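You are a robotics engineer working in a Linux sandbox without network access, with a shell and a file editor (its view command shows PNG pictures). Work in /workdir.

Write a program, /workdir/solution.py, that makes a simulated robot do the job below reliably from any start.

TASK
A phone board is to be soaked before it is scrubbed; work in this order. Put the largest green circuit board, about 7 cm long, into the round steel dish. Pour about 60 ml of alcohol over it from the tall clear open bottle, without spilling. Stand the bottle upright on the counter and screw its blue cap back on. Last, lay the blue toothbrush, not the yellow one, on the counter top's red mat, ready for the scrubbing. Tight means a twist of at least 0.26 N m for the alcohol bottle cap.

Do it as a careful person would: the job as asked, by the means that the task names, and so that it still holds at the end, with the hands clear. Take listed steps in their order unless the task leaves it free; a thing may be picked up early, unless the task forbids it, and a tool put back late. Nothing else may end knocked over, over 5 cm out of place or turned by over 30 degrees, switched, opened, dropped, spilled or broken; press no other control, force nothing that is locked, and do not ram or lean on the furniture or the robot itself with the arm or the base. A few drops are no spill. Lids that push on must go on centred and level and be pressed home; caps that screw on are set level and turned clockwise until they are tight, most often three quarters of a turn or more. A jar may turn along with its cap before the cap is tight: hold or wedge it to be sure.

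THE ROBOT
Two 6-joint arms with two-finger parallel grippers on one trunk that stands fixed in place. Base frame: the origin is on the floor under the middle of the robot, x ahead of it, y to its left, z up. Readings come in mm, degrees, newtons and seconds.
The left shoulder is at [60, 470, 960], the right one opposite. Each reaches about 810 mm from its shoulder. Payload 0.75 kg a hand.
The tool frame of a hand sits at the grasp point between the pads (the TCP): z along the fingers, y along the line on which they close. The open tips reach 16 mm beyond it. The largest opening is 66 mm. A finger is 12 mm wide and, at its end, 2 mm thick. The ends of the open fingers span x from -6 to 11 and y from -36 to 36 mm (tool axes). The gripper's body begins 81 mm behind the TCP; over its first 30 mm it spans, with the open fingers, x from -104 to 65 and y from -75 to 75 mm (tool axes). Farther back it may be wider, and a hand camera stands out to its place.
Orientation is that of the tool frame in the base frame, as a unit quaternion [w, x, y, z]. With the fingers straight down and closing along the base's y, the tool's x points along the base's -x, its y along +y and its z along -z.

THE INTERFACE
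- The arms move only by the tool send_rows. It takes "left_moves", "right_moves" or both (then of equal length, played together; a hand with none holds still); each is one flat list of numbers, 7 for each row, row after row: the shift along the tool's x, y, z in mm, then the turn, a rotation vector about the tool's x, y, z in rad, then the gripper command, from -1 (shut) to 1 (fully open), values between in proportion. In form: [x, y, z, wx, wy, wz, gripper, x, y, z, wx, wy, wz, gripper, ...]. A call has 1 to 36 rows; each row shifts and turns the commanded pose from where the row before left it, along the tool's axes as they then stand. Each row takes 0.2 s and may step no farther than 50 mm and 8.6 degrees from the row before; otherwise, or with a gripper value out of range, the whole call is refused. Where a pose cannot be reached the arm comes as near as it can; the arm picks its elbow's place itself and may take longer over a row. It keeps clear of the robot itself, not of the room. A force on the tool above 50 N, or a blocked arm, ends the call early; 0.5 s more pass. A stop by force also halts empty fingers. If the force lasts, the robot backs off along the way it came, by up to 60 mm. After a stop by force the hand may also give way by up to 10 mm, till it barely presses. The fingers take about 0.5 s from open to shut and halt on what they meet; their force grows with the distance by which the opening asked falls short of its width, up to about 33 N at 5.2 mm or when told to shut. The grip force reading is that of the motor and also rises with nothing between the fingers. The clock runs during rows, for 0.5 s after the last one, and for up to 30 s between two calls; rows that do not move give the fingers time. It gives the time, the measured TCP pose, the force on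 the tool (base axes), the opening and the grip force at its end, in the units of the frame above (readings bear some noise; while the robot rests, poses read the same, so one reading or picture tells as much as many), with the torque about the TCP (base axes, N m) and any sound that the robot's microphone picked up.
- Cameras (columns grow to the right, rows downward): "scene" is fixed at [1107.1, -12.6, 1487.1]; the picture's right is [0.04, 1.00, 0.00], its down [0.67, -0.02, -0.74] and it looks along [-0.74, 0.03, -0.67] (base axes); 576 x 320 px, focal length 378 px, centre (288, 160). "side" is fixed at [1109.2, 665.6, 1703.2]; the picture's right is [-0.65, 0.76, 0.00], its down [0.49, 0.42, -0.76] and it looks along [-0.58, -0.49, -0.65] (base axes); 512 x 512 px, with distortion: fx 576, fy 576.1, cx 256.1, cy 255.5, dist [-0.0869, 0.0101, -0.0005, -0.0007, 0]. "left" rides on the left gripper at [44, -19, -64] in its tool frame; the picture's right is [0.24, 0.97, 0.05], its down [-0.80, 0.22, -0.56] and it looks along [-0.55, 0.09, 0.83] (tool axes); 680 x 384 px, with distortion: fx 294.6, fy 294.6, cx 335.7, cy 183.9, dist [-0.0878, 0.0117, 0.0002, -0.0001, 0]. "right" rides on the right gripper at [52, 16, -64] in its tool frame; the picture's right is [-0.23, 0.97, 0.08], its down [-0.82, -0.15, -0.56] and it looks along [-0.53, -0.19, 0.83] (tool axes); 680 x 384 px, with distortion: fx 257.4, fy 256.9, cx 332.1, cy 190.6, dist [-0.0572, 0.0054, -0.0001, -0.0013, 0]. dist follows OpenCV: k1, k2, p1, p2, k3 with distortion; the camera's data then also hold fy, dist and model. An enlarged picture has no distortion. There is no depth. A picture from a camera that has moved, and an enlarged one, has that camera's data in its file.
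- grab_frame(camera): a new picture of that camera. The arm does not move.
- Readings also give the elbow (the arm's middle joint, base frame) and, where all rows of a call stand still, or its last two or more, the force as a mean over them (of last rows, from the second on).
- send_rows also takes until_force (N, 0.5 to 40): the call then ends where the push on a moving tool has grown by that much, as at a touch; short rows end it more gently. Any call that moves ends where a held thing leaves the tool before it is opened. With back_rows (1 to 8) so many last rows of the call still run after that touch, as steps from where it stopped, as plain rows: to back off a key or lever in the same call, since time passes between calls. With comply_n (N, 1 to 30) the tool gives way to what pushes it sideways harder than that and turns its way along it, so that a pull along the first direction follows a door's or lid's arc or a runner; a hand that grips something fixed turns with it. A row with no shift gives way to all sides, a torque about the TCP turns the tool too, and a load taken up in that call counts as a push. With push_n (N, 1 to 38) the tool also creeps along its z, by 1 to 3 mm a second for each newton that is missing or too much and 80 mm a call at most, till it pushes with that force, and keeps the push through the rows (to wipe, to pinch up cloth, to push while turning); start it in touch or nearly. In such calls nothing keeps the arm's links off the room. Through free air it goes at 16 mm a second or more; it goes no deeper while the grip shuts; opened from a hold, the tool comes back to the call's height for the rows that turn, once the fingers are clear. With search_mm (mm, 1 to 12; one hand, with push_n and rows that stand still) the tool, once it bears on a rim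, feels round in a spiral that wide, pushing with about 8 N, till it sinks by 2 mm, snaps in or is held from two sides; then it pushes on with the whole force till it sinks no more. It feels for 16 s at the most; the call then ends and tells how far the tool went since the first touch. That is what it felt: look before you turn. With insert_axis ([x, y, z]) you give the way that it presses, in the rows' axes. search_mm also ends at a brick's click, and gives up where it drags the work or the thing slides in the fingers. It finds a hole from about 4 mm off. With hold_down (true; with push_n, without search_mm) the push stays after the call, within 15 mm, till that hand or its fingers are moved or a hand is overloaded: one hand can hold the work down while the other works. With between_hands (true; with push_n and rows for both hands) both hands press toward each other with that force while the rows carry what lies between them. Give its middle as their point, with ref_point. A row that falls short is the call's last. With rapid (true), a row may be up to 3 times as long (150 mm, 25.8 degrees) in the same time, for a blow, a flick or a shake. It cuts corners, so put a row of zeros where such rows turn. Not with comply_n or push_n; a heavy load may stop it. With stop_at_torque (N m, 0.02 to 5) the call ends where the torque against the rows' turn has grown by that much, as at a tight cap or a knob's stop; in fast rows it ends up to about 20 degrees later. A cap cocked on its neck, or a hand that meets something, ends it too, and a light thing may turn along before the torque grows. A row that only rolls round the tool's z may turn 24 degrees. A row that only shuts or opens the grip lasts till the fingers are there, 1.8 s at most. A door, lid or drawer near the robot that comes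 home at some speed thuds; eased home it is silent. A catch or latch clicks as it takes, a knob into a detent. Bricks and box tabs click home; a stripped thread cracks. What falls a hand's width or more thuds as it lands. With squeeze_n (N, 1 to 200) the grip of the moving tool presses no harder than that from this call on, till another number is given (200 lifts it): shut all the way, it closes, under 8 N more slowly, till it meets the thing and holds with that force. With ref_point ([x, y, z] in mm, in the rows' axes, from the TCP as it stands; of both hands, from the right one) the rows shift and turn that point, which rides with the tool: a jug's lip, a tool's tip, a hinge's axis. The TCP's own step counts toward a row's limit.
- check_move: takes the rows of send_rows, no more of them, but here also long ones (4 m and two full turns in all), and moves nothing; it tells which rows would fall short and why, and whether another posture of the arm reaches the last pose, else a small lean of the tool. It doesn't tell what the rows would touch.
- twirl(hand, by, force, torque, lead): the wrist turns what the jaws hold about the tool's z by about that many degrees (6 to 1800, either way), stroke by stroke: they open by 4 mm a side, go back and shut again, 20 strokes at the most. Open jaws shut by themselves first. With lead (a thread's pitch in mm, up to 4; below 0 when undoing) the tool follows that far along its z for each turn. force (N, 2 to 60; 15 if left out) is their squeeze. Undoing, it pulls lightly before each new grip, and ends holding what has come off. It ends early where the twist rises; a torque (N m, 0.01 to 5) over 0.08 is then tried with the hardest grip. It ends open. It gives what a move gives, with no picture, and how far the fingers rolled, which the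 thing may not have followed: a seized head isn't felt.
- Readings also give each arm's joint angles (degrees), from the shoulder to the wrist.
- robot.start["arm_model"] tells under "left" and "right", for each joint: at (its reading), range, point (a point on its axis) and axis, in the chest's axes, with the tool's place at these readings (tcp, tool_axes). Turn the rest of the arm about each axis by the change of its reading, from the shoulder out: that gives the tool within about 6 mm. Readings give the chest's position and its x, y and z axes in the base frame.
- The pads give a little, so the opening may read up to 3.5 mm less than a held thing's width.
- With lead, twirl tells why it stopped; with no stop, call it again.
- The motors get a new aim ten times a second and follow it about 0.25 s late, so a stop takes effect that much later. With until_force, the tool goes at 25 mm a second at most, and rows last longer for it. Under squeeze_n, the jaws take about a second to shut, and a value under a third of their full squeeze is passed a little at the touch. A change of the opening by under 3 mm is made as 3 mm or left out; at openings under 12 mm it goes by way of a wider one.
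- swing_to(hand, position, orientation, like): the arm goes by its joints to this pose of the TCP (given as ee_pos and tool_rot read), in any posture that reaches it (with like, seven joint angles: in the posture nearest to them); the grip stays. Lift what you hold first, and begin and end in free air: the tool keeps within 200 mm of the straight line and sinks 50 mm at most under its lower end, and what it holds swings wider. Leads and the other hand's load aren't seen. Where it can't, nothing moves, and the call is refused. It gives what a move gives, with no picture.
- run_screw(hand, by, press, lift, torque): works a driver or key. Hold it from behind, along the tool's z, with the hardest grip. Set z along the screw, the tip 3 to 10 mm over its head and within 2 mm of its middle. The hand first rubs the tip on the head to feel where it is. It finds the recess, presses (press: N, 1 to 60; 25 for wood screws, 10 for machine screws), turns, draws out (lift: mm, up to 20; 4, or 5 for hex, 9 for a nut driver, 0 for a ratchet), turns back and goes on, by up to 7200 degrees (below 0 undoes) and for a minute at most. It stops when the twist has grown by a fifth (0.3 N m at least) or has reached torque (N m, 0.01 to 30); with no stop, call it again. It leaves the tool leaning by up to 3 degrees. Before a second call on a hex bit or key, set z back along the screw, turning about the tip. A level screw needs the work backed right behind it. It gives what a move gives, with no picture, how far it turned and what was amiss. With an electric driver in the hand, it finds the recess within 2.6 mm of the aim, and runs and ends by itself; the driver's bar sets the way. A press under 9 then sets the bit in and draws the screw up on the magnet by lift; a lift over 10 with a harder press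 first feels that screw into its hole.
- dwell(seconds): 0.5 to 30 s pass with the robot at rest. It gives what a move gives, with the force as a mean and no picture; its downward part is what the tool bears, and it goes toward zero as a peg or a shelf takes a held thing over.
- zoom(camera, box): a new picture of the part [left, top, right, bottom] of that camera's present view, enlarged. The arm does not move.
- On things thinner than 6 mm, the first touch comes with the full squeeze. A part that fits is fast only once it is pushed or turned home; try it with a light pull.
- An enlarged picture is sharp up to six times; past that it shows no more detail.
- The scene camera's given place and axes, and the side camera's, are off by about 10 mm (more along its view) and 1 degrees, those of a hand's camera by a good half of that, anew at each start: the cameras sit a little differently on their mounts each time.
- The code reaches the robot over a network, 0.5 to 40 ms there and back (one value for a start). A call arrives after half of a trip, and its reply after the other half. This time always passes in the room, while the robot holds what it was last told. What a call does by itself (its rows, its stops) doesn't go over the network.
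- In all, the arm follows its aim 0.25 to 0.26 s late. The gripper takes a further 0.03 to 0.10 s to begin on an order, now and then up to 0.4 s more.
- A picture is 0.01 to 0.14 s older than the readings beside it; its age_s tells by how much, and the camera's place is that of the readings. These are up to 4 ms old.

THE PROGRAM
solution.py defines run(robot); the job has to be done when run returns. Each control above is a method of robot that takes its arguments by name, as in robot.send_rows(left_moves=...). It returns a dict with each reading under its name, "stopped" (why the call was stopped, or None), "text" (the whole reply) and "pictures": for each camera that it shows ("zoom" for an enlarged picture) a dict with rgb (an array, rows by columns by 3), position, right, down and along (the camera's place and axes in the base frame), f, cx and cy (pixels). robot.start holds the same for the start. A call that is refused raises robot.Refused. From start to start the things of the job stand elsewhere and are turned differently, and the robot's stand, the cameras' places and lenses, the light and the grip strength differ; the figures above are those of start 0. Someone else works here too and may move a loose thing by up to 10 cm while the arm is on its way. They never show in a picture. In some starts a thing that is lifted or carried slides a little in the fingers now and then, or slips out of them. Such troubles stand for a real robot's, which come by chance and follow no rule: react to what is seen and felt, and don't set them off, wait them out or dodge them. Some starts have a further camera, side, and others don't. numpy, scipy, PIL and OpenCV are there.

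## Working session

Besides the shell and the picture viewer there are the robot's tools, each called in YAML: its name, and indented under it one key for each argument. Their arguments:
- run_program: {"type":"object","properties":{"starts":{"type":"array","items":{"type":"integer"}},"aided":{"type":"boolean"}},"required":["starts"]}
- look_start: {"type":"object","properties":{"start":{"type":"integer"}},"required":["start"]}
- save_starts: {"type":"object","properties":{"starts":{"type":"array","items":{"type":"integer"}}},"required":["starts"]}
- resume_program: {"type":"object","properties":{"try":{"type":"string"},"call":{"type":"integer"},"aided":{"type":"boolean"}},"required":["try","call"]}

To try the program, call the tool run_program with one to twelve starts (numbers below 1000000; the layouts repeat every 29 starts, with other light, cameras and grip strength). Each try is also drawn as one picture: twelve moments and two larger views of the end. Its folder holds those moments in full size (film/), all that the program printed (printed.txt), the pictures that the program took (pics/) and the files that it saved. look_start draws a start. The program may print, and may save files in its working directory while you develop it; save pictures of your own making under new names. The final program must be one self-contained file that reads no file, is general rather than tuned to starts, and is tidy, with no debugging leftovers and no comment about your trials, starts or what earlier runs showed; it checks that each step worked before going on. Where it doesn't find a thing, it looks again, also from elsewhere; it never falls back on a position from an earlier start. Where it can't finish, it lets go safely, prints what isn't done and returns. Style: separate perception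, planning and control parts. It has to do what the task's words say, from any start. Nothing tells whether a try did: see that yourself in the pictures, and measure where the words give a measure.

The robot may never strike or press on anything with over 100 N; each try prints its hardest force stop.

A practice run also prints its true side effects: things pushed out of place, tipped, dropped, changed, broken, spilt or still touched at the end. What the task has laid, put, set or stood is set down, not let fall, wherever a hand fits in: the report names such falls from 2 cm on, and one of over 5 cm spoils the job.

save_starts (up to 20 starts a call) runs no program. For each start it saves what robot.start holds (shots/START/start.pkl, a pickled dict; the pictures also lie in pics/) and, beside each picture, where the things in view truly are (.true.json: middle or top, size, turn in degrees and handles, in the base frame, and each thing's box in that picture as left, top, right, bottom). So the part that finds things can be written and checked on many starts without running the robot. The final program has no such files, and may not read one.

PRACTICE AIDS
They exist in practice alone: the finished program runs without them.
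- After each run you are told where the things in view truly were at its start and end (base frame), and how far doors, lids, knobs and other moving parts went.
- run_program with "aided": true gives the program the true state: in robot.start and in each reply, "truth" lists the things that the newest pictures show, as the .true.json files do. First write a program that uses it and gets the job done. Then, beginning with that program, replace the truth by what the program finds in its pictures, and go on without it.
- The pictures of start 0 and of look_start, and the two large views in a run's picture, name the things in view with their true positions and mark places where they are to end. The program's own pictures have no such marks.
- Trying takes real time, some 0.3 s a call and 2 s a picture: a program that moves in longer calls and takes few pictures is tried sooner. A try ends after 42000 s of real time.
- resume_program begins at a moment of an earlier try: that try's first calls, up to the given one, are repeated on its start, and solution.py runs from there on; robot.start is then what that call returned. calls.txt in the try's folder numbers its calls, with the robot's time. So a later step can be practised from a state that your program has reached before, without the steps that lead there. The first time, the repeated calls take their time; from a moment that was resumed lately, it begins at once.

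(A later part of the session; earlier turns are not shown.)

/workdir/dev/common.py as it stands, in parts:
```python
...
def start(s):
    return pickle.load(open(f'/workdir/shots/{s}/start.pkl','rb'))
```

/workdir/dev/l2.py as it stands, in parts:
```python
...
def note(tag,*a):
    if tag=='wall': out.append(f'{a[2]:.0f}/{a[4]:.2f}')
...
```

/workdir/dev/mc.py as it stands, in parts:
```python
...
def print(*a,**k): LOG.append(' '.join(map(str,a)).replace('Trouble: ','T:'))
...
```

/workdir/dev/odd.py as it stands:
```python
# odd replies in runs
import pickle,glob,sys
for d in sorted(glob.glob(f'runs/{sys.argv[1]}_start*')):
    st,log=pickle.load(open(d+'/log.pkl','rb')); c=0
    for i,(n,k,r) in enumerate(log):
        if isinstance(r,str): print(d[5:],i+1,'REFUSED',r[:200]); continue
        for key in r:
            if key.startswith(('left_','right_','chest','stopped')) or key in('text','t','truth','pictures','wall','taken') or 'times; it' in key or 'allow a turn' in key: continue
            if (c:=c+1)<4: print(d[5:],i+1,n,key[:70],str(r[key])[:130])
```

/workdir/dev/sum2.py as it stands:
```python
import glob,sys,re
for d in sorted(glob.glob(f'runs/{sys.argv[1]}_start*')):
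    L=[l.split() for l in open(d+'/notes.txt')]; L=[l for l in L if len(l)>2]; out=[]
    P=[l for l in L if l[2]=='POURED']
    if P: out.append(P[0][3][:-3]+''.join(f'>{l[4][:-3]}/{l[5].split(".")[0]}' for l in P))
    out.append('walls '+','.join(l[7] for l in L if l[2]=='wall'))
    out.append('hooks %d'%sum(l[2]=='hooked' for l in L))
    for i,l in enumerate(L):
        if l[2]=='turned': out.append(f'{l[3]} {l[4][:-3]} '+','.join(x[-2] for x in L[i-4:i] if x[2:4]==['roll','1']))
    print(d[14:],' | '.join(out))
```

run_program:
  starts: [206,210,211,212,213,214,215,216,217,218]

```text
start 206: the program ran to its end; ended at 463 s after 242 calls; force stops 0; side effects: none; picture: runs/041_start206/film.png
truly, at the start (base frame, mm): donor board middle [277.0, 267.0, 776.0], turned 163.0 degrees; steel wash dish middle [344.0, 123.0, 795.0], turned 56.0 degrees; alcohol bottle middle [479.0, -58.0, 848.0], turned 166.0 degrees; repair counter top [616.0, 217.0, 774.0], turned 96.0 degrees; old toothbrush middle [425.0, -191.0, 781.0], turned -153.0 degrees; red heat mat top [584.0, -32.0, 775.0], turned 99.0 degrees; alcohol bottle cap middle [358.0, -105.0, 782.0], turned 149.0 degrees; black glue cap middle [535.0, 201.0, 785.0], turned -84.0 degrees; black glue tube middle [539.0, 162.0, 780.0], turned -84.0 degrees; hex screwdriver middle [616.0, 191.0, 828.0], turned 96.0 degrees; star screwdriver middle [620.0, 148.0, 828.0], turned 96.0 degrees; tripoint screwdriver middle [620.0, 172.0, 828.0], turned 96.0 degrees; clear glue cap middle [570.0, 205.0, 785.0], turned -84.0 degrees; cross screwdriver middle [622.0, 124.0, 828.0], turned 96.0 degrees; clear glue tube middle [574.0, 166.0, 780.0], turned -84.0 degrees; screen warmer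 plug middle [555.0, 381.0, 806.0], turned 96.0 degrees
truly, at the end (base frame, mm): donor board middle [342.0, 131.0, 779.0], turned 160.0 degrees; steel wash dish middle [344.0, 124.0, 795.0], turned 55.0 degrees; alcohol bottle middle [373.0, 0.0, 848.0], turned -175.0 degrees; repair counter top [616.0, 217.0, 774.0], turned 96.0 degrees; old toothbrush middle [580.0, -32.0, 783.0], turned -81.0 degrees; red heat mat top [583.0, -32.0, 775.0], turned 99.0 degrees; screen warmer plug middle [555.0, 381.0, 806.0], turned 96.0 degrees; cell charger plug middle [546.0, 469.0, 806.0], turned 96.0 degrees; earpiece drawer middle [547.0, 651.0, 937.0], slid to -0.0 (shut 0.0, open 90.0); UV lamp plug middle [537.0, 557.0, 806.0], turned 96.0 degrees; sponge middle [565.0, -466.0, 790.0]; motor drawer middle [547.0, 651.0, 888.0], slid to 0.0 (shut 0.0, open 90.0); dispenser dish middle [636.0, -257.0, 872.0], slid to -0.0 (shut 0.0, open 5.0); hot-air station plug middle [633.0, -344.0, 806.0], turned 96.0 degrees; shield drawer middle [547.0, 651.0, 839.0], slid to 0.0 (shut 0.0, open 90.0); ringer drawer middle [538.0, 732.0, 937.0], slid to 0.0 (shut 0.0, open 90.0)
truly, parts that move: earpiece drawer slides from 0 (shut) to 90 (open) mm: -0 at the start, -0 to -0 on the way, -0 at the end; motor drawer slides from 0 (shut) to 90 (open) mm: 0 at the start, 0 to 0 on the way, 0 at the end; shield drawer slides from 0 (shut) to 90 (open) mm: 0 at the start, 0 to 0 on the way, 0 at the end; ringer drawer slides from 0 (shut) to 90 (open) mm: 0 at the start, 0 to 0 on the way, 0 at the end; dispenser dish slides from 0 (shut) to 5 (open) mm: -0 at the start, -0 to -0 on the way, -0 at the end; sprung contact pins slides from 0 (shut) to 3 (open) mm: -0 at the start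, -0 to -0 on the way, -0 at the end
Trouble: the board isn't where it was.
Poured 61 ml.
Done.

start 210: the program ran to its end; ended at 473 s after 254 calls; force stops 0; side effects: none; picture: runs/041_start210/film.png
truly, at the start (base frame, mm): donor board middle [342.0, 322.0, 780.0], turned -36.0 degrees; steel wash dish middle [437.0, 199.0, 800.0], turned 137.0 degrees; alcohol bottle middle [405.0, -7.0, 852.0], turned 142.0 degrees; repair counter top [611.0, 165.0, 779.0], turned 94.0 degrees; old toothbrush middle [427.0, -358.0, 786.0], turned -56.0 degrees; red heat mat top [552.0, -79.0, 780.0], turned 93.0 degrees; alcohol bottle cap middle [362.0, -162.0, 786.0], turned 151.0 degrees; toothbrush middle [613.0, -76.0, 788.0], turned 94.0 degrees; cross screwdriver middle [614.0, 72.0, 833.0], turned 94.0 degrees; black glue tube middle [533.0, 113.0, 786.0], turned -86.0 degrees; dispenser dish middle [610.0, -302.0, 877.0], slid to -0.0 (shut 0.0, open 5.0); star screwdriver middle [615.0, 95.0, 833.0], turned 94.0 degrees; black glue cap middle [530.0, 157.0, 791.0], turned -86.0 degrees; clear glue tube middle [567.0, 115.0, 786.0], turned -86.0 degrees; tripoint screwdriver middle [614.0, 120.0, 833.0], turned 94.0 degrees; flux tub lid middle [643.0, -229.0, 808.0], turned 94.0 degrees
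truly, at the end (base frame, mm): donor board middle [430.0, 194.0, 784.0], turned -71.0 degrees; steel wash dish middle [437.0, 199.0, 800.0], turned 137.0 degrees; alcohol bottle middle [318.0, -55.0, 852.0], turned 132.0 degrees; repair counter top [611.0, 165.0, 779.0], turned 94.0 degrees; old toothbrush middle [549.0, -83.0, 788.0], turned -87.0 degrees; red heat mat top [552.0, -79.0, 780.0], turned 93.0 degrees; cell charger plug middle [549.0, 420.0, 811.0], turned 94.0 degrees; screen warmer plug middle [555.0, 331.0, 811.0], turned 94.0 degrees; UV lamp plug middle [543.0, 507.0, 811.0], turned 94.0 degrees; dispenser dish middle [610.0, -302.0, 877.0], slid to -0.0 (shut 0.0, open 5.0); sponge middle [548.0, -509.0, 795.0]; hot-air station plug middle [609.0, -396.0, 811.0], turned 94.0 degrees; alcohol bottle cap middle [318.0, -55.0, 922.0], turned 17.0 degrees; alcohol dispenser middle [610.0, -302.0, 823.0], turned 127.0 degrees; cell charger cord middle [623.0, 437.0, 799.0]; black glue cap middle [530.0, 157.0, 791.0], turned -86.0 degrees
truly, parts that move: dispenser dish slides from 0 (shut) to 5 (open) mm: -0 at the start, -0 to -0 on the way, -0 at the end; sprung contact pins slides from 0 (shut) to 3 (open) mm: -0 at the start, -0 to -0 on the way, -0 at the end
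Trouble: the left arm stopped: stopped in row 6 (left hand): the held thing left the tool; the commanded pose is now the measured one.
Poured 64 ml.
Done.

start 211: the program ran to its end; ended at 509 s after 272 calls; force stops 0; side effects: none; picture: runs/041_start211/film.png
truly, at the start (base frame, mm): donor board middle [410.0, 356.0, 779.0], turned -93.0 degrees; steel wash dish middle [403.0, 128.0, 798.0], turned 18.0 degrees; alcohol bottle middle [496.0, -17.0, 851.0], turned 29.0 degrees; repair counter top [702.0, 158.0, 777.0], turned 92.0 degrees; old toothbrush middle [509.0, -216.0, 784.0], turned 80.0 degrees; red heat mat top [645.0, -88.0, 779.0], turned 96.0 degrees; alcohol bottle cap middle [439.0, -161.0, 785.0], turned 32.0 degrees; black glue tube middle [622.0, 108.0, 784.0], turned -88.0 degrees; cross screwdriver middle [702.0, 64.0, 832.0], turned 92.0 degrees; toothbrush middle [706.0, -83.0, 786.0], turned 97.0 degrees; black glue cap middle [621.0, 153.0, 790.0], turned -88.0 degrees; dispenser dish middle [689.0, -321.0, 875.0], slid to -0.0 (shut 0.0, open 5.0); star screwdriver middle [704.0, 87.0, 832.0], turned 92.0 degrees; clear glue tube middle [657.0, 109.0, 784.0], turned -88.0 degrees
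truly, at the end (base frame, mm): donor board middle [397.0, 123.0, 783.0], turned -90.0 degrees; steel wash dish middle [403.0, 128.0, 798.0], turned 18.0 degrees; alcohol bottle middle [393.0, -60.0, 851.0], turned 49.0 degrees; repair counter top [702.0, 158.0, 777.0], turned 92.0 degrees; old toothbrush middle [642.0, -87.0, 786.0], turned -85.0 degrees; red heat mat top [642.0, -89.0, 779.0], turned 96.0 degrees; alcohol bottle cap middle [393.0, -60.0, 921.0], turned -101.0 degrees; cell charger plug middle [650.0, 414.0, 810.0], turned 92.0 degrees; screen warmer plug middle [652.0, 325.0, 810.0], turned 92.0 degrees; UV lamp plug middle [647.0, 502.0, 810.0], turned 92.0 degrees; dispenser dish middle [689.0, -321.0, 875.0], slid to -0.0 (shut 0.0, open 5.0); hot-air station plug middle [679.0, -403.0, 810.0], turned 92.0 degrees; sponge middle [645.0, -508.0, 793.0]
truly, parts that move: dispenser dish slides from 0 (shut) to 5 (open) mm: -0 at the start, -0 to -0 on the way, -0 at the end
Trouble: the left hand missed the board.
Trouble: the board isn't where it was.
Trouble: the left hand missed the board.
Poured 60 ml.
Done.

start 212: the program ran to its end; ended at 414 s after 226 calls; force stops 0; side effects: none; picture: runs/041_start212/film.png
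truly, at the start (base frame, mm): donor board middle [337.0, 173.0, 783.0], turned 160.0 degrees; steel wash dish middle [442.0, 118.0, 802.0], turned 89.0 degrees; alcohol bottle middle [514.0, -62.0, 855.0], turned -145.0 degrees; repair counter top [665.0, 81.0, 781.0], turned 89.0 degrees; old toothbrush middle [402.0, -349.0, 788.0], turned -86.0 degrees; red heat mat top [609.0, -161.0, 783.0], turned 89.0 degrees; alcohol bottle cap middle [374.0, -213.0, 789.0], turned 61.0 degrees; dispenser dish middle [640.0, -393.0, 879.0], slid to -0.0 (shut 0.0, open 5.0); black glue cap middle [584.0, 81.0, 794.0], turned -91.0 degrees; flux tub lid middle [662.0, -314.0, 811.0], turned 85.0 degrees; alcohol dispenser middle [640.0, -393.0, 826.0], turned 93.0 degrees; black glue tube middle [583.0, 35.0, 788.0], turned -91.0 degrees; flux tub middle [662.0, -314.0, 797.0], turned 85.0 degrees; clear glue cap middle [619.0, 80.0, 794.0], turned -91.0 degrees; hot-air station plug middle [617.0, -478.0, 814.0], turned 89.0 degrees; screen warmer plug middle [623.0, 251.0, 814.0], turned 89.0 degrees
truly, at the end (base frame, mm): donor board middle [441.0, 124.0, 787.0], turned 161.0 degrees; steel wash dish middle [442.0, 118.0, 802.0], turned 89.0 degrees; alcohol bottle middle [416.0, -95.0, 855.0], turned -132.0 degrees; repair counter top [665.0, 81.0, 781.0], turned 89.0 degrees; old toothbrush middle [609.0, -165.0, 790.0], turned -91.0 degrees; red heat mat top [609.0, -161.0, 783.0], turned 89.0 degrees; alcohol bottle cap middle [416.0, -95.0, 925.0], turned -38.0 degrees; dispenser dish middle [640.0, -393.0, 879.0], slid to -0.0 (shut 0.0, open 5.0); cell charger plug middle [625.0, 340.0, 814.0], turned 89.0 degrees; hot-air station plug middle [617.0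, -478.0, 814.0], turned 89.0 degrees; sponge middle [540.0, -574.0, 797.0]; alcohol dispenser middle [640.0, -393.0, 826.0], turned 93.0 degrees; screen warmer plug middle [623.0, 251.0, 814.0], turned 89.0 degrees; flux tub lid middle [662.0, -314.0, 811.0], turned 85.0 degrees; flux tub middle [662.0, -314.0, 797.0], turned 85.0 degrees
truly, parts that move: dispenser dish slides from 0 (shut) to 5 (open) mm: -0 at the start, -0 to -0 on the way, -0 at the end; earpiece drawer slides from 0 (shut) to 90 (open) mm: 0 at the start, 0 to 0 on the way, 0 at the end; motor drawer slides from 0 (shut) to 90 (open) mm: 0 at the start, 0 to 0 on the way, 0 at the end; shield drawer slides from 0 (shut) to 90 (open) mm: 0 at the start, 0 to 0 on the way, 0 at the end
Poured 65 ml.
Done.

start 213: the program ran to its end; ended at 426 s after 226 calls; force stops 0; side effects: none; picture: runs/041_start213/film.png
truly, at the start (base frame, mm): donor board middle [366.0, 285.0, 787.0], turned 117.0 degrees; steel wash dish middle [340.0, 104.0, 806.0], turned 68.0 degrees; alcohol bottle middle [502.0, -96.0, 859.0], turned 49.0 degrees; repair counter top [638.0, 172.0, 785.0], turned 93.0 degrees; old toothbrush middle [445.0, -249.0, 792.0], turned -100.0 degrees; red heat mat top [600.0, -74.0, 787.0], turned 93.0 degrees; alcohol bottle cap middle [369.0, -146.0, 793.0], turned 136.0 degrees; black glue cap middle [557.0, 165.0, 798.0], turned -87.0 degrees; black glue tube middle [560.0, 120.0, 792.0], turned -87.0 degrees; clear glue cap middle [592.0, 167.0, 798.0], turned -87.0 degrees; hex screwdriver middle [637.0, 150.0, 840.0], turned 93.0 degrees; clear glue tube middle [595.0, 122.0, 792.0], turned -87.0 degrees; tripoint screwdriver middle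 [641.0, 126.0, 840.0], turned 93.0 degrees; star screwdriver middle [642.0, 104.0, 840.0], turned 93.0 degrees; cross screwdriver middle [641.0, 78.0, 840.0], turned 93.0 degrees; dispenser dish middle [639.0, -301.0, 883.0], slid to -0.0 (shut 0.0, open 5.0)
truly, at the end (base frame, mm): donor board middle [345.0, 108.0, 791.0], turned 110.0 degrees; steel wash dish middle [340.0, 105.0, 806.0], turned 68.0 degrees; alcohol bottle middle [396.0, -24.0, 859.0], turned 73.0 degrees; repair counter top [638.0, 172.0, 785.0], turned 93.0 degrees; old toothbrush middle [602.0, -73.0, 794.0], turned -87.0 degrees; red heat mat top [600.0, -74.0, 787.0], turned 93.0 degrees; earpiece drawer middle [587.0, 608.0, 949.0], slid to 0.0 (shut 0.0, open 90.0); cell charger plug middle [578.0, 427.0, 818.0], turned 93.0 degrees; screen warmer plug middle [584.0, 338.0, 818.0], turned 93.0 degrees; UV lamp plug middle [573.0, 514.0, 818.0], turned 93.0 degrees; dispenser dish middle [639.0, -301.0, 883.0], slid to -0.0 (shut 0.0, open 5.0); motor drawer middle [587.0, 608.0, 900.0], slid to 0.0 (shut 0.0, open 90.0); hot-air station plug middle [632.0, -390.0, 818.0], turned 93.0 degrees; sponge middle [588.0, -507.0, 801.0]; ringer drawer middle [582.0, 689.0, 949.0], slid to 0.0 (shut 0.0, open 90.0); shield drawer middle [587.0, 608.0, 851.0], slid to 0.0 (shut 0.0, open 90.0)
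truly, parts that move: dispenser dish slides from 0 (shut) to 5 (open) mm: -0 at the start, -0 to -0 on the way, -0 at the end; earpiece drawer slides from 0 (shut) to 90 (open) mm: 0 at the start, 0 to 0 on the way, 0 at the end; motor drawer slides from 0 (shut) to 90 (open) mm: 0 at the start, 0 to 0 on the way, 0 at the end; shield drawer slides from 0 (shut) to 90 (open) mm: 0 at the start, 0 to 0 on the way, 0 at the end; ringer drawer slides from 0 (shut) to 90 (open) mm: 0 at the start, 0 to 0 on the way, 0 at the end; sprung contact pins slides from 0 (shut) to 3 (open) mm: -0 at the start, -0 to -0 on the way, -0 at the end; sim tray drawer slides from 0 (shut) to 90 (open) mm: 0 at the start, 0 to 0 on the way, 0 at the end; usb drawer slides from 0 (shut) to 90 (open) mm: 0 at the start, 0 to 0 on the way, 0 at the end
Poured 59 ml.
Done.

start 214: the program ran to its end; ended at 418 s after 218 calls; force stops 0; side effects: none; picture: runs/041_start214/film.png
truly, at the start (base frame, mm): donor board middle [319.0, 292.0, 782.0], turned 138.0 degrees; steel wash dish middle [350.0, 52.0, 802.0], turned -131.0 degrees; alcohol bottle middle [470.0, -125.0, 854.0], turned -13.0 degrees; repair counter top [653.0, 87.0, 780.0], turned 96.0 degrees; old toothbrush middle [486.0, -307.0, 787.0], turned -84.0 degrees; red heat mat top [625.0, -162.0, 782.0], turned 97.0 degrees; alcohol bottle cap middle [400.0, -231.0, 788.0], turned 74.0 degrees; black glue cap middle [573.0, 76.0, 793.0], turned -84.0 degrees; screen warmer plug middle [591.0, 251.0, 813.0], turned 96.0 degrees; black glue tube middle [577.0, 32.0, 788.0], turned -84.0 degrees; clear glue cap middle [607.0, 79.0, 793.0], turned -84.0 degrees; hex screwdriver middle [653.0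, 61.0, 833.0], turned 96.0 degrees; clear glue tube middle [612.0, 36.0, 788.0], turned -84.0 degrees; tripoint screwdriver middle [658.0, 42.0, 833.0], turned 96.0 degrees; cell charger plug middle [582.0, 339.0, 813.0], turned 96.0 degrees; star screwdriver middle [661.0, 18.0, 833.0], turned 96.0 degrees
truly, at the end (base frame, mm): donor board middle [353.0, 57.0, 786.0], turned 139.0 degrees; steel wash dish middle [350.0, 52.0, 802.0], turned -131.0 degrees; alcohol bottle middle [430.0, -108.0, 854.0], turned -58.0 degrees; repair counter top [653.0, 87.0, 780.0], turned 96.0 degrees; old toothbrush middle [618.0, -158.0, 789.0], turned -85.0 degrees; red heat mat top [622.0, -162.0, 782.0], turned 97.0 degrees; earpiece drawer middle [581.0, 521.0, 944.0], slid to 0.0 (shut 0.0, open 90.0); motor drawer middle [581.0, 521.0, 895.0], slid to 0.0 (shut 0.0, open 90.0); ringer drawer middle [572.0, 602.0, 944.0], slid to 0.0 (shut 0.0, open 90.0); alcohol bottle cap middle [430.0, -108.0, 924.0], turned -37.0 degrees; UV lamp plug middle [572.0, 427.0, 813.0], turned 96.0 degrees; cell charger plug middle [582.0, 339.0, 813.0], turned 96.0 degrees; shield drawer middle [581.0, 521.0, 846.0], slid to 0.0 (shut 0.0, open 90.0); usb drawer middle [572.0, 602.0, 895.0], slid to 0.0 (shut 0.0, open 90.0); rear cam drawer middle [564.0, 682.0, 944.0], slid to 0.0 (shut 0.0, open 90.0); dispenser dish middle [677.0, -381.0, 879.0], slid to -0.0 (shut 0.0, open 5.0)
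truly, parts that move: earpiece drawer slides from 0 (shut) to 90 (open) mm: 0 at the start, 0 to 0 on the way, 0 at the end; motor drawer slides from 0 (shut) to 90 (open) mm: 0 at the start, 0 to 0 on the way, 0 at the end; ringer drawer slides from 0 (shut) to 90 (open) mm: 0 at the start, 0 to 0 on the way, 0 at the end; shield drawer slides from 0 (shut) to 90 (open) mm: 0 at the start, 0 to 0 on the way, 0 at the end; usb drawer slides from 0 (shut) to 90 (open) mm: 0 at the start, 0 to 0 on the way, 0 at the end; rear cam drawer slides from 0 (shut) to 90 (open) mm: 0 at the start, 0 to 0 on the way, 0 at the end; memory drawer slides from 0 (shut) to 90 (open) mm: 0 at the start, 0 to 0 on the way, 0 at the end; dispenser dish slides from 0 (shut) to 5 (open) mm: -0 at the start, -0 to -0 on the way, -0 at the end
Poured 59 ml.
Done.

start 215: the program ran to its end; ended at 447 s after 224 calls; force stops 0; side effects: none; picture: runs/041_start215/film.png
truly, at the start (base frame, mm): donor board middle [323.0, 161.0, 790.0], turned 72.0 degrees; steel wash dish middle [384.0, 3.0, 809.0], turned -156.0 degrees; alcohol bottle middle [511.0, -104.0, 862.0], turned -121.0 degrees; repair counter top [664.0, 149.0, 788.0], turned 95.0 degrees; old toothbrush middle [561.0, -348.0, 795.0], turned -69.0 degrees; red heat mat top [624.0, -100.0, 790.0], turned 100.0 degrees; black glue cap middle [583.0, 135.0, 799.0], turned -85.0 degrees; black glue tube middle [586.0, 95.0, 794.0], turned -85.0 degrees; clear glue cap middle [618.0, 138.0, 799.0], turned -85.0 degrees; alcohol bottle cap middle [416.0, -175.0, 796.0], turned 45.0 degrees; clear glue tube middle [621.0, 98.0, 794.0], turned -85.0 degrees; hex screwdriver middle [663.0, 120.0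, 837.0], turned 95.0 degrees; tripoint screwdriver middle [667.0, 102.0, 837.0], turned 95.0 degrees; star screwdriver middle [669.0, 79.0, 837.0], turned 95.0 degrees; cross screwdriver middle [668.0, 59.0, 837.0], turned 95.0 degrees; screen warmer plug middle [605.0, 313.0, 821.0], turned 95.0 degrees
truly, at the end (base frame, mm): donor board middle [395.0, 4.0, 793.0], turned 67.0 degrees; steel wash dish middle [384.0, 3.0, 809.0], turned -156.0 degrees; alcohol bottle middle [480.0, -113.0, 862.0], turned -114.0 degrees; repair counter top [664.0, 149.0, 788.0], turned 95.0 degrees; old toothbrush middle [620.0, -98.0, 797.0], turned 101.0 degrees; red heat mat top [621.0, -101.0, 790.0], turned 100.0 degrees; alcohol bottle cap middle [480.0, -113.0, 931.0], turned 116.0 degrees; cell charger plug middle [598.0, 402.0, 821.0], turned 95.0 degrees; UV lamp plug middle [591.0, 490.0, 821.0], turned 95.0 degrees; screen warmer plug middle [605.0, 313.0, 821.0], turned 95.0 degrees; dispenser dish middle [685.0, -327.0, 886.0], slid to -0.0 (shut 0.0, open 5.0); hot-air station plug middle [670.0, -413.0, 821.0], turned 95.0 degrees; cell charger cord middle [672.0, 420.0, 808.0]; alcohol dispenser middle [685.0, -327.0, 833.0], turned 116.0 degrees
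truly, parts that move: dispenser dish slides from 0 (shut) to 5 (open) mm: -0 at the start, -0 to -0 on the way, -0 at the end
Poured 55 ml.
Done.

start 216: the program ran to its end; ended at 487 s after 252 calls; force stops 0; side effects: none; picture: runs/041_start216/film.png
truly, at the start (base frame, mm): donor board middle [291.0, 327.0, 788.0], turned 96.0 degrees; steel wash dish middle [388.0, 32.0, 807.0], turned -44.0 degrees; alcohol bottle middle [462.0, -105.0, 860.0], turned 128.0 degrees; repair counter top [628.0, 185.0, 786.0], turned 96.0 degrees; old toothbrush middle [522.0, -336.0, 793.0], turned -78.0 degrees; red heat mat top [594.0, -62.0, 788.0], turned 101.0 degrees; alcohol bottle cap middle [397.0, -138.0, 794.0], turned 73.0 degrees; black glue tube middle [552.0, 130.0, 793.0], turned -84.0 degrees; black glue cap middle [547.0, 173.0, 799.0], turned -84.0 degrees; dispenser dish middle [646.0, -288.0, 885.0], slid to -0.0 (shut 0.0, open 5.0); clear glue tube middle [587.0, 134.0, 793.0], turned -84.0 degrees; cross screwdriver middle [635.0, 90.0, 844.0], turned 96.0 degrees; clear glue cap middle [582.0, 177.0, 799.0], turned -84.0 degrees; hex screwdriver middle [628.0, 161.0, 844.0], turned 96.0 degrees; star screwdriver middle [635.0, 117.0, 844.0], turned 96.0 degrees; tripoint screwdriver middle [633.0, 141.0, 844.0], turned 96.0 degrees
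truly, at the end (base frame, mm): donor board middle [393.0, 35.0, 792.0], turned 100.0 degrees; steel wash dish middle [388.0, 32.0, 807.0], turned -44.0 degrees; alcohol bottle middle [363.0, -209.0, 860.0], turned 146.0 degrees; repair counter top [628.0, 185.0, 786.0], turned 96.0 degrees; old toothbrush middle [591.0, -57.0, 795.0], turned 101.0 degrees; red heat mat top [593.0, -62.0, 788.0], turned 101.0 degrees; alcohol bottle cap middle [363.0, -209.0, 930.0], turned -29.0 degrees; earpiece drawer middle [557.0, 619.0, 950.0], slid to -0.0 (shut 0.0, open 90.0); cell charger plug middle [557.0, 437.0, 819.0], turned 96.0 degrees; screen warmer plug middle [566.0, 349.0, 819.0], turned 96.0 degrees; UV lamp plug middle [548.0, 525.0, 819.0], turned 96.0 degrees; motor drawer middle [557.0, 619.0, 901.0], slid to 0.0 (shut 0.0, open 90.0); dispenser dish middle [646.0, -288.0, 885.0], slid to -0.0 (shut 0.0, open 5.0); sponge middle [590.0, -471.0, 803.0]; shield drawer middle [557.0, 619.0, 852.0], slid to 0.0 (shut 0.0, open 90.0); hot-air station plug middle [648.0, -376.0, 819.0], turned 96.0 degrees
truly, parts that move: dispenser dish slides from 0 (shut) to 5 (open) mm: -0 at the start, -0 to -0 on the way, -0 at the end; earpiece drawer slides from 0 (shut) to 90 (open) mm: -0 at the start, -0 to -0 on the way, -0 at the end; motor drawer slides from 0 (shut) to 90 (open) mm: 0 at the start, 0 to 0 on the way, 0 at the end; shield drawer slides from 0 (shut) to 90 (open) mm: 0 at the start, 0 to 0 on the way, 0 at the end; usb drawer slides from 0 (shut) to 90 (open) mm: 0 at the start, 0 to 0 on the way, 0 at the end; sprung contact pins slides from 0 (shut) to 3 (open) mm: -0 at the start, -0 to -0 on the way, -0 at the end; sim tray drawer slides from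 0 (shut) to 90 (open) mm: 0 at the start, 0 to 0 on the way, 0 at the end
Trouble: the left hand missed the board.
Trouble: the board isn't where it was.
Poured 62 ml.
Done.

start 217: the program ran to its end; ended at 454 s after 237 calls; force stops 0; side effects: none; picture: runs/041_start217/film.png
truly, at the start (base frame, mm): donor board middle [366.0, 77.0, 789.0], turned 97.0 degrees; steel wash dish middle [451.0, 150.0, 809.0], turned -109.0 degrees; alcohol bottle middle [488.0, -63.0, 862.0], turned 82.0 degrees; repair counter top [634.0, 113.0, 788.0], turned 92.0 degrees; old toothbrush middle [461.0, -316.0, 795.0], turned -2.0 degrees; red heat mat top [588.0, -131.0, 789.0], turned 92.0 degrees; alcohol bottle cap middle [357.0, -181.0, 796.0], turned 150.0 degrees; black glue cap middle [552.0, 104.0, 799.0], turned -88.0 degrees; black glue tube middle [554.0, 64.0, 794.0], turned -88.0 degrees; dispenser dish middle [624.0, -369.0, 886.0], slid to -0.0 (shut 0.0, open 5.0); clear glue cap middle [587.0, 105.0, 799.0], turned -88.0 degrees; screen warmer plug middle [585.0, 281.0, 820.0], turned 92.0 degrees; hex screwdriver middle [633.0, 85.0, 838.0], turned 92.0 degrees; clear glue tube middle [589.0, 65.0, 794.0], turned -88.0 degrees; flux tub lid middle [647.0, -282.0, 818.0], turned 109.0 degrees; tripoint screwdriver middle [635.0, 66.0, 838.0], turned 92.0 degrees
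truly, at the end (base frame, mm): donor board middle [417.0, 186.0, 793.0], turned -59.0 degrees; steel wash dish middle [419.0, 190.0, 809.0], turned -109.0 degrees; alcohol bottle middle [393.0, -69.0, 862.0], turned 49.0 degrees; repair counter top [634.0, 113.0, 788.0], turned 92.0 degrees; old toothbrush middle [586.0, -132.0, 797.0], turned 93.0 degrees; red heat mat top [588.0, -131.0, 789.0], turned 92.0 degrees; earpiece drawer middle [596.0, 551.0, 951.0], slid to 0.0 (shut 0.0, open 90.0); motor drawer middle [596.0, 551.0, 902.0], slid to 0.0 (shut 0.0, open 90.0); dispenser dish middle [624.0, -369.0, 886.0], slid to -0.0 (shut 0.0, open 5.0); cell charger plug middle [582.0, 370.0, 820.0], turned 92.0 degrees; UV lamp plug middle [580.0, 458.0, 820.0], turned 92.0 degrees; alcohol bottle cap middle [393.0, -69.0, 931.0], turned 53.0 degrees; ringer drawer middle [594.0, 632.0, 951.0], slid to 0.0 (shut 0.0, open 90.0); screen warmer plug middle [585.0, 281.0, 820.0], turned 92.0 degrees; hot-air station plug middle [609.0, -448.0, 820.0], turned 92.0 degrees; sponge middle [548.0, -525.0, 804.0]
truly, parts that move: dispenser dish slides from 0 (shut) to 5 (open) mm: -0 at the start, -0 to -0 on the way, -0 at the end; earpiece drawer slides from 0 (shut) to 90 (open) mm: 0 at the start, 0 to 0 on the way, 0 at the end; motor drawer slides from 0 (shut) to 90 (open) mm: 0 at the start, 0 to 0 on the way, 0 at the end; ringer drawer slides from 0 (shut) to 90 (open) mm: 0 at the start, 0 to 0 on the way, 0 at the end; shield drawer slides from 0 (shut) to 90 (open) mm: 0 at the start, 0 to 0 on the way, 0 at the end; usb drawer slides from 0 (shut) to 90 (open) mm: 0 at the start, 0 to 0 on the way, 0 at the end; sim tray drawer slides from 0 (shut) to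 90 (open) mm: 0 at the start, 0 to 0 on the way, 0 at the end; memory drawer slides from 0 (shut) to 90 (open) mm: 0 at the start, 0 to 0 on the way, 0 at the end
Trouble: the dish isn't where it was.
Poured 60 ml.
Done.

start 218: the program ran to its end; ended at 425 s after 224 calls; force stops 0; side effects: none; picture: runs/041_start218/film.png
truly, at the start (base frame, mm): donor board middle [473.0, 249.0, 782.0], turned -53.0 degrees; steel wash dish middle [394.0, -22.0, 801.0], turned -47.0 degrees; alcohol bottle middle [489.0, -159.0, 854.0], turned 66.0 degrees; repair counter top [704.0, 105.0, 780.0], turned 87.0 degrees; old toothbrush middle [472.0, -413.0, 787.0], turned -119.0 degrees; red heat mat top [617.0, -140.0, 782.0], turned 91.0 degrees; alcohol bottle cap middle [421.0, -173.0, 788.0], turned 57.0 degrees; black glue cap middle [622.0, 101.0, 791.0], turned -93.0 degrees; black glue tube middle [621.0, 62.0, 786.0], turned -93.0 degrees; clear glue cap middle [657.0, 100.0, 791.0], turned -93.0 degrees; hex screwdriver middle [696.0, 106.0, 834.0], turned 91.0 degrees; clear glue tube middle [656.0, 60.0, 786.0], turned -93.0 degrees; tripoint screwdriver middle [700.0, 83.0, 834.0], turned 91.0 degrees; star screwdriver middle [700.0, 58.0, 834.0], turned 91.0 degrees; cross screwdriver middle [698.0, 36.0, 834.0], turned 91.0 degrees; screen warmer plug middle [667.0, 276.0, 813.0], turned 87.0 degrees
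truly, at the end (base frame, mm): donor board middle [402.0, -22.0, 786.0], turned 51.0 degrees; steel wash dish middle [394.0, -22.0, 801.0], turned -47.0 degrees; alcohol bottle middle [487.0, -113.0, 854.0], turned 73.0 degrees; repair counter top [704.0, 105.0, 780.0], turned 87.0 degrees; old toothbrush middle [616.0, -137.0, 789.0], turned -87.0 degrees; red heat mat top [618.0, -139.0, 782.0], turned 91.0 degrees; alcohol bottle cap middle [487.0, -113.0, 923.0], turned 152.0 degrees; dispenser dish middle [651.0, -361.0, 878.0], slid to -0.0 (shut 0.0, open 5.0); hot-air station plug middle [640.0, -453.0, 813.0], turned 87.0 degrees; alcohol dispenser middle [651.0, -361.0, 825.0], turned 55.0 degrees; sponge middle [603.0, -550.0, 796.0]; cell charger plug middle [671.0, 365.0, 813.0], turned 87.0 degrees; UV lamp plug middle [675.0, 453.0, 813.0], turned 87.0 degrees; screen warmer plug middle [667.0, 276.0, 813.0], turned 87.0 degrees
truly, parts that move: dispenser dish slides from 0 (shut) to 5 (open) mm: -0 at the start, -0 to -0 on the way, -0 at the end
Poured 59 ml.
Done.
```

```bash
cd /workdir && export OMP_NUM_THREADS=1 && python dev/sum2.py 041; python dev/odd.py 041 | cut -c1-200 | head -20; python dev/odd.py 040 | cut -c1-200 | head; sed -n '/step put_board/,/step pour/p' runs/041_start211/notes.txt | cut -c1-110 | grep -v "touch [02] "
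```

```text
206 144>106/108>81/83 | walls 1.50,1.52,1.29 | hooks 1 | True 282 0.43,0.40,0.43,0.42
210 144>104/103>83/81 | walls 0.91,0.86,0.66 | hooks 1 | True 280 0.13,0.21,0.42,0.56
211 156>118/118>96/96 | walls 1.07,1.45,1.25 | hooks 1 | True 270 0.35,0.33,0.30,0.53
212 134>93/90>72/70 | walls 1.33,0.99,0.49 | hooks 1 | True 277 0.10,0.13,0.41,0.57
213 138>98/100>78/79 | walls 1.45,1.42,0.98 | hooks 1 | True 276 0.12,0.18,0.44,0.62
214 143>107/102>80/84 | walls 1.08,0.99,0.79 | hooks 1 | True 286 0.09,0.18,0.48,0.63
215 158>119/118>99/102 | walls 1.17,1.34,1.18 | hooks 1 | True 291 0.04,0.25,0.50,0.70
216 172>134/130>109/110 | walls 1.06,1.26,1.23 | hooks 1 | True 280 0.19,0.33,0.48,0.53
217 168>125/125>106/108 | walls 1.14,1.55,1.48 | hooks 1 | True 279 0.13,0.19,0.40,0.66
218 150>112/109>89/91 | walls 1.44,1.43,1.11 | hooks 1 | True 280 0.06,0.35,0.48,0.75
52 92.7 step put_board_in_dish 
55 114.0 confirm board 0.26 0.94 [0.4 0.7 1.8] 3.94 V55
60 122.7 creep 0 [ 0.4 -0.3 -0.2] 0.18
63 127.0 touch 4 [ 0.2 -0.3 -2.2] 11.30
64 128.3 touch 6 [ 0.3 -0.2 -2.2] 14.10
66 131.4 hold board 0.00
66 131.4 TROUBLE the left hand missed the board Trouble
73 140.9 confirm board -0.10 0.15 [ 14.4 -16.6   0.4] 85.21 V73
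73 140.9 TROUBLE the board isn't where it was Trouble
81 155.2 locate board 2 0.86 1.00 [432.4 296.7 776.4] -96.00
84 162.3 confirm board 0.32 0.95 [0.8 0.3 1.5] 2.86 V84
91 175.7 creep 1 [ 0.9  0.5 -0.6] 0.07
94 180.0 touch 4 [ 0.8  0.6 -1. ] 12.10
96 187.3 hold board 12.50
96 187.3 TROUBLE the left hand missed the board Trouble
103 196.6 confirm board 0.31 0.94 [-0.1 -0.2  0.6] 1.53 V103
108 207.0 creep 0 [-0.1  0.4  0.6] 0.18
111 211.2 touch 4 [ 0.8  0.  -1.7] 10.80
113 214.3 hold board 7.70
116 219.9 confirm dish inf 1.00 [-0.1  0.8  0. ] 0.00 V116
121 227.7 creep 1 [ 0.8 -1.5  0.8] 0.43
122 227.7 confirm dish inf 0.98 [0.2 0.1 0. ] 0.00 V122
123 230.7 lowered [ 0.8 -0.8  0.8] 15.85 
128 237.6 confirm dish inf 0.96 [ 1.  -0.7  0. ] 0.00 V128
128 237.6 in dish V128
128 237.6 share edge 0.76 V128
128 237.6 step pour_alcohol 
```

View /workdir/runs/041_start216/film.png

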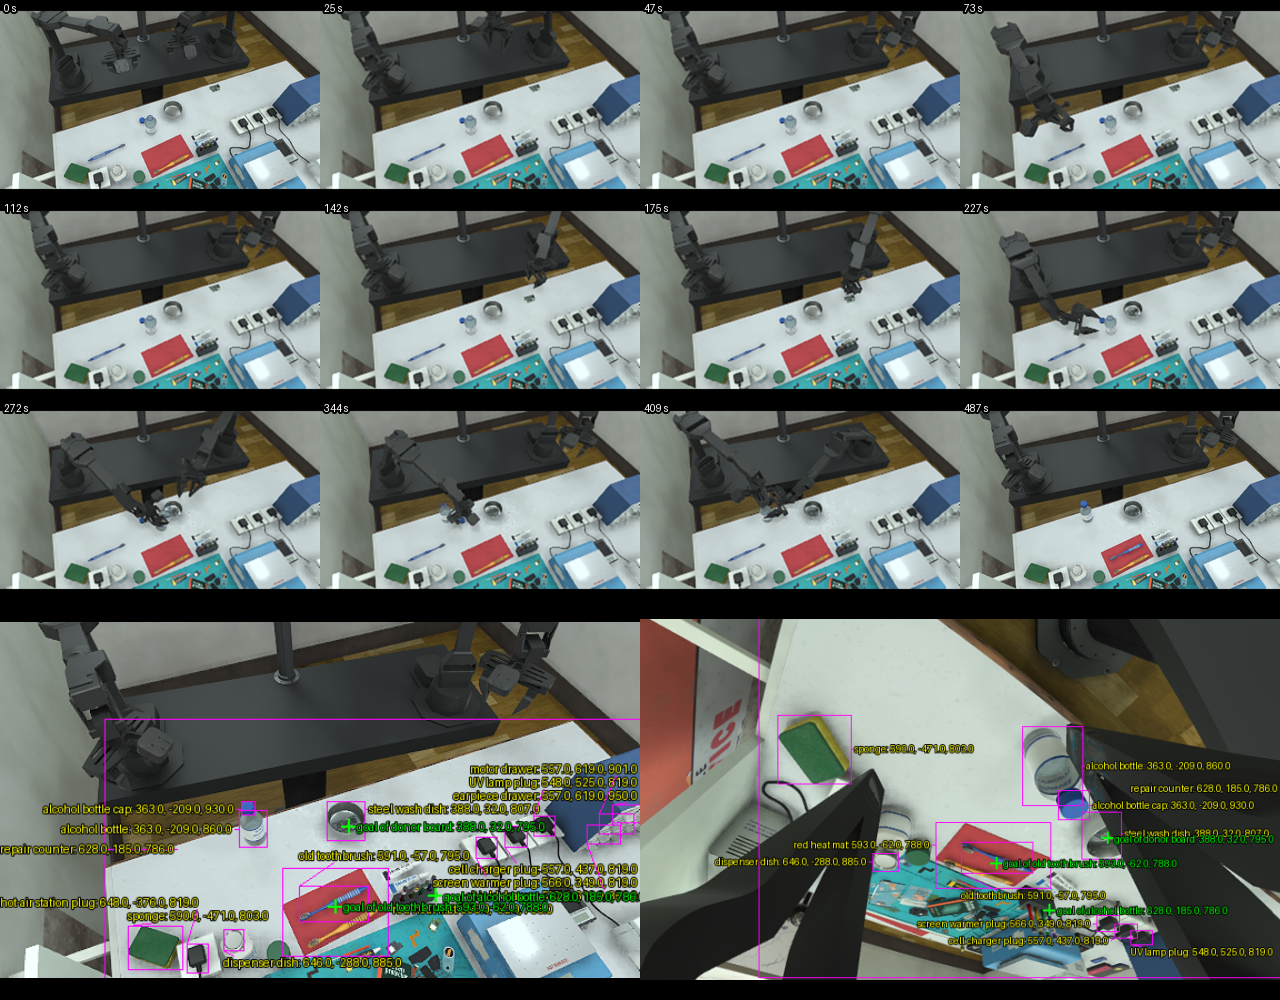

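```bash
cd /workdir && export OMP_NUM_THREADS=1 && grep -E "turned" runs/041_start206/notes.txt; grep -c . runs/041_start206/calls.txt; sed -n '196,206p' runs/041_start206/calls.txt | cut -c1-120; cat > solution.py <<'E'
import numpy as np
def run(robot):
    def rows(deg,n,g,**k): return robot.send_rows(right_moves=[0.,0.,0.,0.,0.,float(np.radians(deg)),g]*n,**k)
    print(robot.start['right_finger_gap'],robot.start['right_wrist_torque'])
    for T in (0.2,0.24,0.27,0.3,0.33,0.36,0.4):
        rows(0,3,0.2); a=rows(0,5,-1,squeeze_n=200); r=rows(1,20,-1,stop_at_torque=T)
        print(T,a['right_wrist_torque'][2],round(r['right_joint angles'][6]-a['right_joint angles'][6],1),r['right_wrist_torque'][2],bool(r['stopped']))
        rows(0,3,0.2); rows(-(r['right_joint angles'][6]-a['right_joint angles'][6])/4,4,0.2)
    for T in (0.27,0.35):
        r=robot.twirl(hand='right',by=40,force=60,torque=T)
        print([l for l in r['text'].split('\n') if not l.startswith(('left','right_','chest'))])
E
for d in runs/03[3-9]_start* runs/04?_start*; do awk -v d=${d#runs/} '/confirm board/{c=$4" "$5" "$6" "$7" "$8" "$9" "$10} /creep/{k=$4" "$5" "$6" "$7" "$8" "$9} /touch/{t=$4" "$5" "$6" "$7" "$8" "$9} /locate board/{l=$8" "$9" "$10" "$11" "$12; if(m){print "     then at",l; m=0}} /hold board/{n++; if($5<6||$5>9.5){m=1; print d,"gap",$5,"|",c,"|",t,"| at",l}}' $d/notes.txt; done; grep -h "hold board" runs/03[3-9]_start*/notes.txt runs/04?_start*/notes.txt | wc -l
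```

```text
201 394.6 turned True 282.40 
242
196 389.9 s send_rows
197 390.9 s send_rows
198 391.8 s send_rows
199 392.7 s send_rows
200 393.7 s send_rows
201 394.6 s send_rows
202 396.0 s send_rows
203 398.1 s send_rows
204 398.9 s swing_to
205 398.9 s grab_frame
206 403.5 s send_rows
035_start0 gap 0.00 | board 0.20 0.92 [0.7 1.1 0.7] 1.32 | 4 [ 1.7 0.3 -0.8] 9.80 | at [444. 334. 781.5] -120.00 
035_start8 gap 0.00 | board 0.24 0.95 [-0.7 1.2 1.2] 3.81 | 6 [ 0.5 0.6 -1.9] 17.30 | at [408. 360. 778.] -96.00 
     then at [425.3 443.2 777. ] -96.00
036_start0 gap 0.00 | board 0.08 1.00 [0.7 1.1 1. ] | 6 [-0.7 0.6 -1.9] 12.10  | at 
     then at [446.7 323.1 781.7] -102.00 
036_start0 gap 0.00 | board 0.33 0.93 [ 0.8 -1.5 0.8] | 4 [-1.4 1.9 -1.7] 14.10  | at [439.7 240.8 781.7] -78.00 
     then at [454.5 231.3 781.7] -60.00 
037_start119 gap 0.00 | board 0.05 0.98 [-1.9 0.6 3.1] 1.38 | 6 [ 0.7 0.2 -3.3] 13.20 | at [274. 266. 772.9] 162.00 
     then at [282.1 338.6 772.9] 120.00 
038_start135 gap 0.00 | board 0.32 0.96 [ 0.2 -1. 1.9] | 6 [ 0.9 0.8 -2.1] 17.10 | at [368. 222. 779.5] -12.00 
     then at [310.2 203. 778.7] -12.00 
038_start136 gap 11.00 | board 0.31 0.94 [-0.8 0.9 1.6] 2.70 | 4 [ 0.5 0.4 -1.4] 24.00 | at [296. 422. 781.5] -96.00 
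041_start211 gap 0.00 | board 0.26 0.94 [0.4 0.7 1.8] 3.94 | 6 [ 0.3 -0.2 -2.2] 14.10 | at [406. 360. 777.] -96.00 
     then at [432.4 296.7 776.4] -96.00 
041_start211 gap 12.50 | board 0.32 0.95 [0.8 0.3 1.5] 2.86 | 4 [ 0.8 0.6 -1. ] | at [432.4 296.7 776.4] -96.00 
041_start216 gap 0.00 | board 0.23 0.95 [-1.2 -2.2 3. ] | 6 [ 0.8 -0.2 -2.3] 24.40 | at [292. 328. 784.] 96.00 
     then at [352.8 265.8 783.2] 96.00 
78
```

resume_program:
  try: "041_start206"
  call: 201

```text
start 206: the program ran to its end; ended at 491 s after 37 calls; force stops 0; side effects: alcohol bottle is still touched; picture: runs/042_start206/film.png
truly, at the start (base frame, mm): donor board middle [277.0, 267.0, 776.0], turned 163.0 degrees; steel wash dish middle [344.0, 123.0, 795.0], turned 56.0 degrees; alcohol bottle middle [479.0, -58.0, 848.0], turned 166.0 degrees; repair counter top [616.0, 217.0, 774.0], turned 96.0 degrees; old toothbrush middle [425.0, -191.0, 781.0], turned -153.0 degrees; red heat mat top [584.0, -32.0, 775.0], turned 99.0 degrees; alcohol bottle cap middle [358.0, -105.0, 782.0], turned 149.0 degrees; black glue cap middle [535.0, 201.0, 785.0], turned -84.0 degrees; black glue tube middle [539.0, 162.0, 780.0], turned -84.0 degrees; hex screwdriver middle [616.0, 191.0, 828.0], turned 96.0 degrees; star screwdriver middle [620.0, 148.0, 828.0], turned 96.0 degrees; tripoint screwdriver middle [620.0, 172.0, 828.0], turned 96.0 degrees; clear glue cap middle [570.0, 205.0, 785.0], turned -84.0 degrees; cross screwdriver middle [622.0, 124.0, 828.0], turned 96.0 degrees; clear glue tube middle [574.0, 166.0, 780.0], turned -84.0 degrees; screen warmer plug middle [555.0, 381.0, 806.0], turned 96.0 degrees
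truly, at the end (base frame, mm): donor board middle [342.0, 131.0, 779.0], turned 160.0 degrees; steel wash dish middle [344.0, 124.0, 795.0], turned 55.0 degrees; alcohol bottle middle [369.0, 0.0, 849.0], turned -176.0 degrees; repair counter top [616.0, 217.0, 774.0], turned 96.0 degrees; old toothbrush middle [425.0, -191.0, 781.0], turned -153.0 degrees; red heat mat top [584.0, -32.0, 775.0], turned 99.0 degrees; alcohol bottle cap middle [368.0, -1.0, 918.0], turned 136.0 degrees; black glue tube middle [539.0, 162.0, 780.0], turned -84.0 degrees; black glue cap middle [535.0, 201.0, 785.0], turned -84.0 degrees; clear glue tube middle [574.0, 166.0, 780.0], turned -84.0 degrees; cross screwdriver middle [622.0, 124.0, 828.0], turned 96.0 degrees; toothbrush middle [645.0, -23.0, 783.0], turned 100.0 degrees; star screwdriver middle [620.0, 148.0, 828.0], turned 96.0 degrees; clear glue cap middle [570.0, 205.0, 785.0], turned -84.0 degrees; screwdriver block middle [620.0, 159.0, 794.0], turned 96.0 degrees; tripoint screwdriver middle [620.0, 172.0, 828.0], turned 96.0 degrees
truly, parts that move: earpiece drawer slides from 0 (shut) to 90 (open) mm: -0 at the start, -0 to -0 on the way, -0 at the end; motor drawer slides from 0 (shut) to 90 (open) mm: 0 at the start, 0 to 0 on the way, 0 at the end; shield drawer slides from 0 (shut) to 90 (open) mm: 0 at the start, 0 to 0 on the way, 0 at the end; ringer drawer slides from 0 (shut) to 90 (open) mm: 0 at the start, 0 to 0 on the way, 0 at the end; dispenser dish slides from 0 (shut) to 5 (open) mm: -0 at the start, -0 to -0 on the way, -0 at the end
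28.0 [0.04, -0.23, 0.46]
0.2 -0.05 0.6 -0.02 True
0.24 -0.06 0.8 0.01 True
0.27 -0.09 0.9 -0.07 True
0.3 -0.04 0.9 0.03 True
0.33 -0.07 1.0 0.02 True
0.36 -0.01 0.8 0.1 True
0.4 0.04 0.4 0.11 True
['t: 464.1', 'fingers rolled: 0.0', 'strokes: 2', 'stopped: the twist at the wrist rose to the torque asked for']
['t: 491.1', 'fingers rolled: 1.0', 'strokes: 2', 'stopped: the twist at the wrist rose to the torque asked for']
```

```bash
cd /workdir && F=$(ls runs/03[7-9]_start*/notes.txt runs/04[01]_start*/notes.txt); p(){ echo "$1: $(grep -h " $1" $F | awk "{print \$$2}" | sort -n | head -${3:-12} | tr '\n' ' ')"; }; p "share edge" 5; p "red " 4; p "confirm bottle" 6; p "confirm dish" 6 20; p "confirm cap" 6; p "confirm cap" 5; p "confirm brush" 6 20; p "confirm board" 5 24; p "neck" 4; p "rise" 4; p "fingers cap" 5; p "hold bottle" 5 5; p "hold cap" 5 5; p "hold brush" 5 8; grep -h "hold brush" $F | awk '{print $5}' | sort -n | tail -3;  grep -h "hold cap" $F | awk '{print $5}' | sort -n | tail -3; grep -h calibrated $F | awk '{print $4"/"$5}' | sort -n | tail -5; grep -h " red " $F | awk '{print $5}' | sort -n | head -5 | tr '\n' ' '; grep -h "confirm bottle" $F | awk '{gsub(/[][]/," "); d=sqrt($7*$7+$8*$8); if(d>4) printf "%.1f ", d}'; python - <<'E'
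import glob
for f in sorted(glob.glob('src/*.py')):
    for i,l in enumerate(open(f),1):
        if len(l.rstrip())>100 and 'note(' not in l: print(f[4:6],i,len(l.rstrip()),end=' | ')
E
```

```text
share edge: 0.00 0.00 0.03 0.04 0.68 0.70 0.70 0.70 0.71 0.71 0.71 0.72 
red : 0.00 0.00 0.60 0.61 0.62 0.63 0.63 0.63 0.66 0.66 0.70 0.71 
confirm bottle: 0.84 0.85 0.85 0.85 0.87 0.87 0.88 0.88 0.88 0.88 0.89 0.90 
confirm dish: 0.00 0.09 0.11 0.15 0.21 0.21 0.73 0.75 0.79 0.81 0.85 0.86 0.87 0.88 0.88 0.88 0.88 0.89 0.89 0.90 
confirm cap: 0.00 0.00 0.00 0.32 0.96 0.98 0.98 1.00 1.00 1.00 1.00 1.00 
confirm cap: -1.35 -0.35 -0.35 -0.23 0.58 0.59 0.60 0.60 0.60 0.60 0.60 0.60 
confirm brush: 0.00 0.00 0.00 0.76 0.76 0.77 0.78 0.79 0.79 0.79 0.80 0.80 0.80 0.80 0.81 0.81 0.82 0.82 0.82 0.82 
confirm board: -0.10 -0.09 -0.06 -0.04 0.05 0.13 0.15 0.15 0.16 0.17 0.19 0.19 0.19 0.19 0.20 0.20 0.20 0.20 0.21 0.22 0.22 0.22 0.23 0.23 
neck: 0.54 0.54 0.54 0.58 0.58 0.58 0.58 0.58 0.58 0.62 0.67 0.67 
rise: 0.92 0.96 0.96 0.96 0.96 0.96 0.96 0.96 0.96 0.96 0.96 0.96 
fingers cap: 0.95 0.95 0.95 0.95 0.95 0.95 0.95 0.95 0.97 0.97 0.97 0.97 
hold bottle: 49.80 50.00 50.10 50.40 50.40 
hold cap: 28.10 28.10 28.10 28.10 28.10 
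hold brush: 13.30 13.30 13.30 13.30 13.40 13.40 13.40 13.40 
14.60
14.80
14.80
28.80
28.80
28.90
0.24/386
0.25/287
0.25/356
0.25/406
0.25/423
71 85 88 97 100 4.2 4.3 8.6 30 59 101 | 30 299 102 | 40 50 104 | 50 174 101 | 50 317 101 | 50 372 107 | 70 316 101 | 
```

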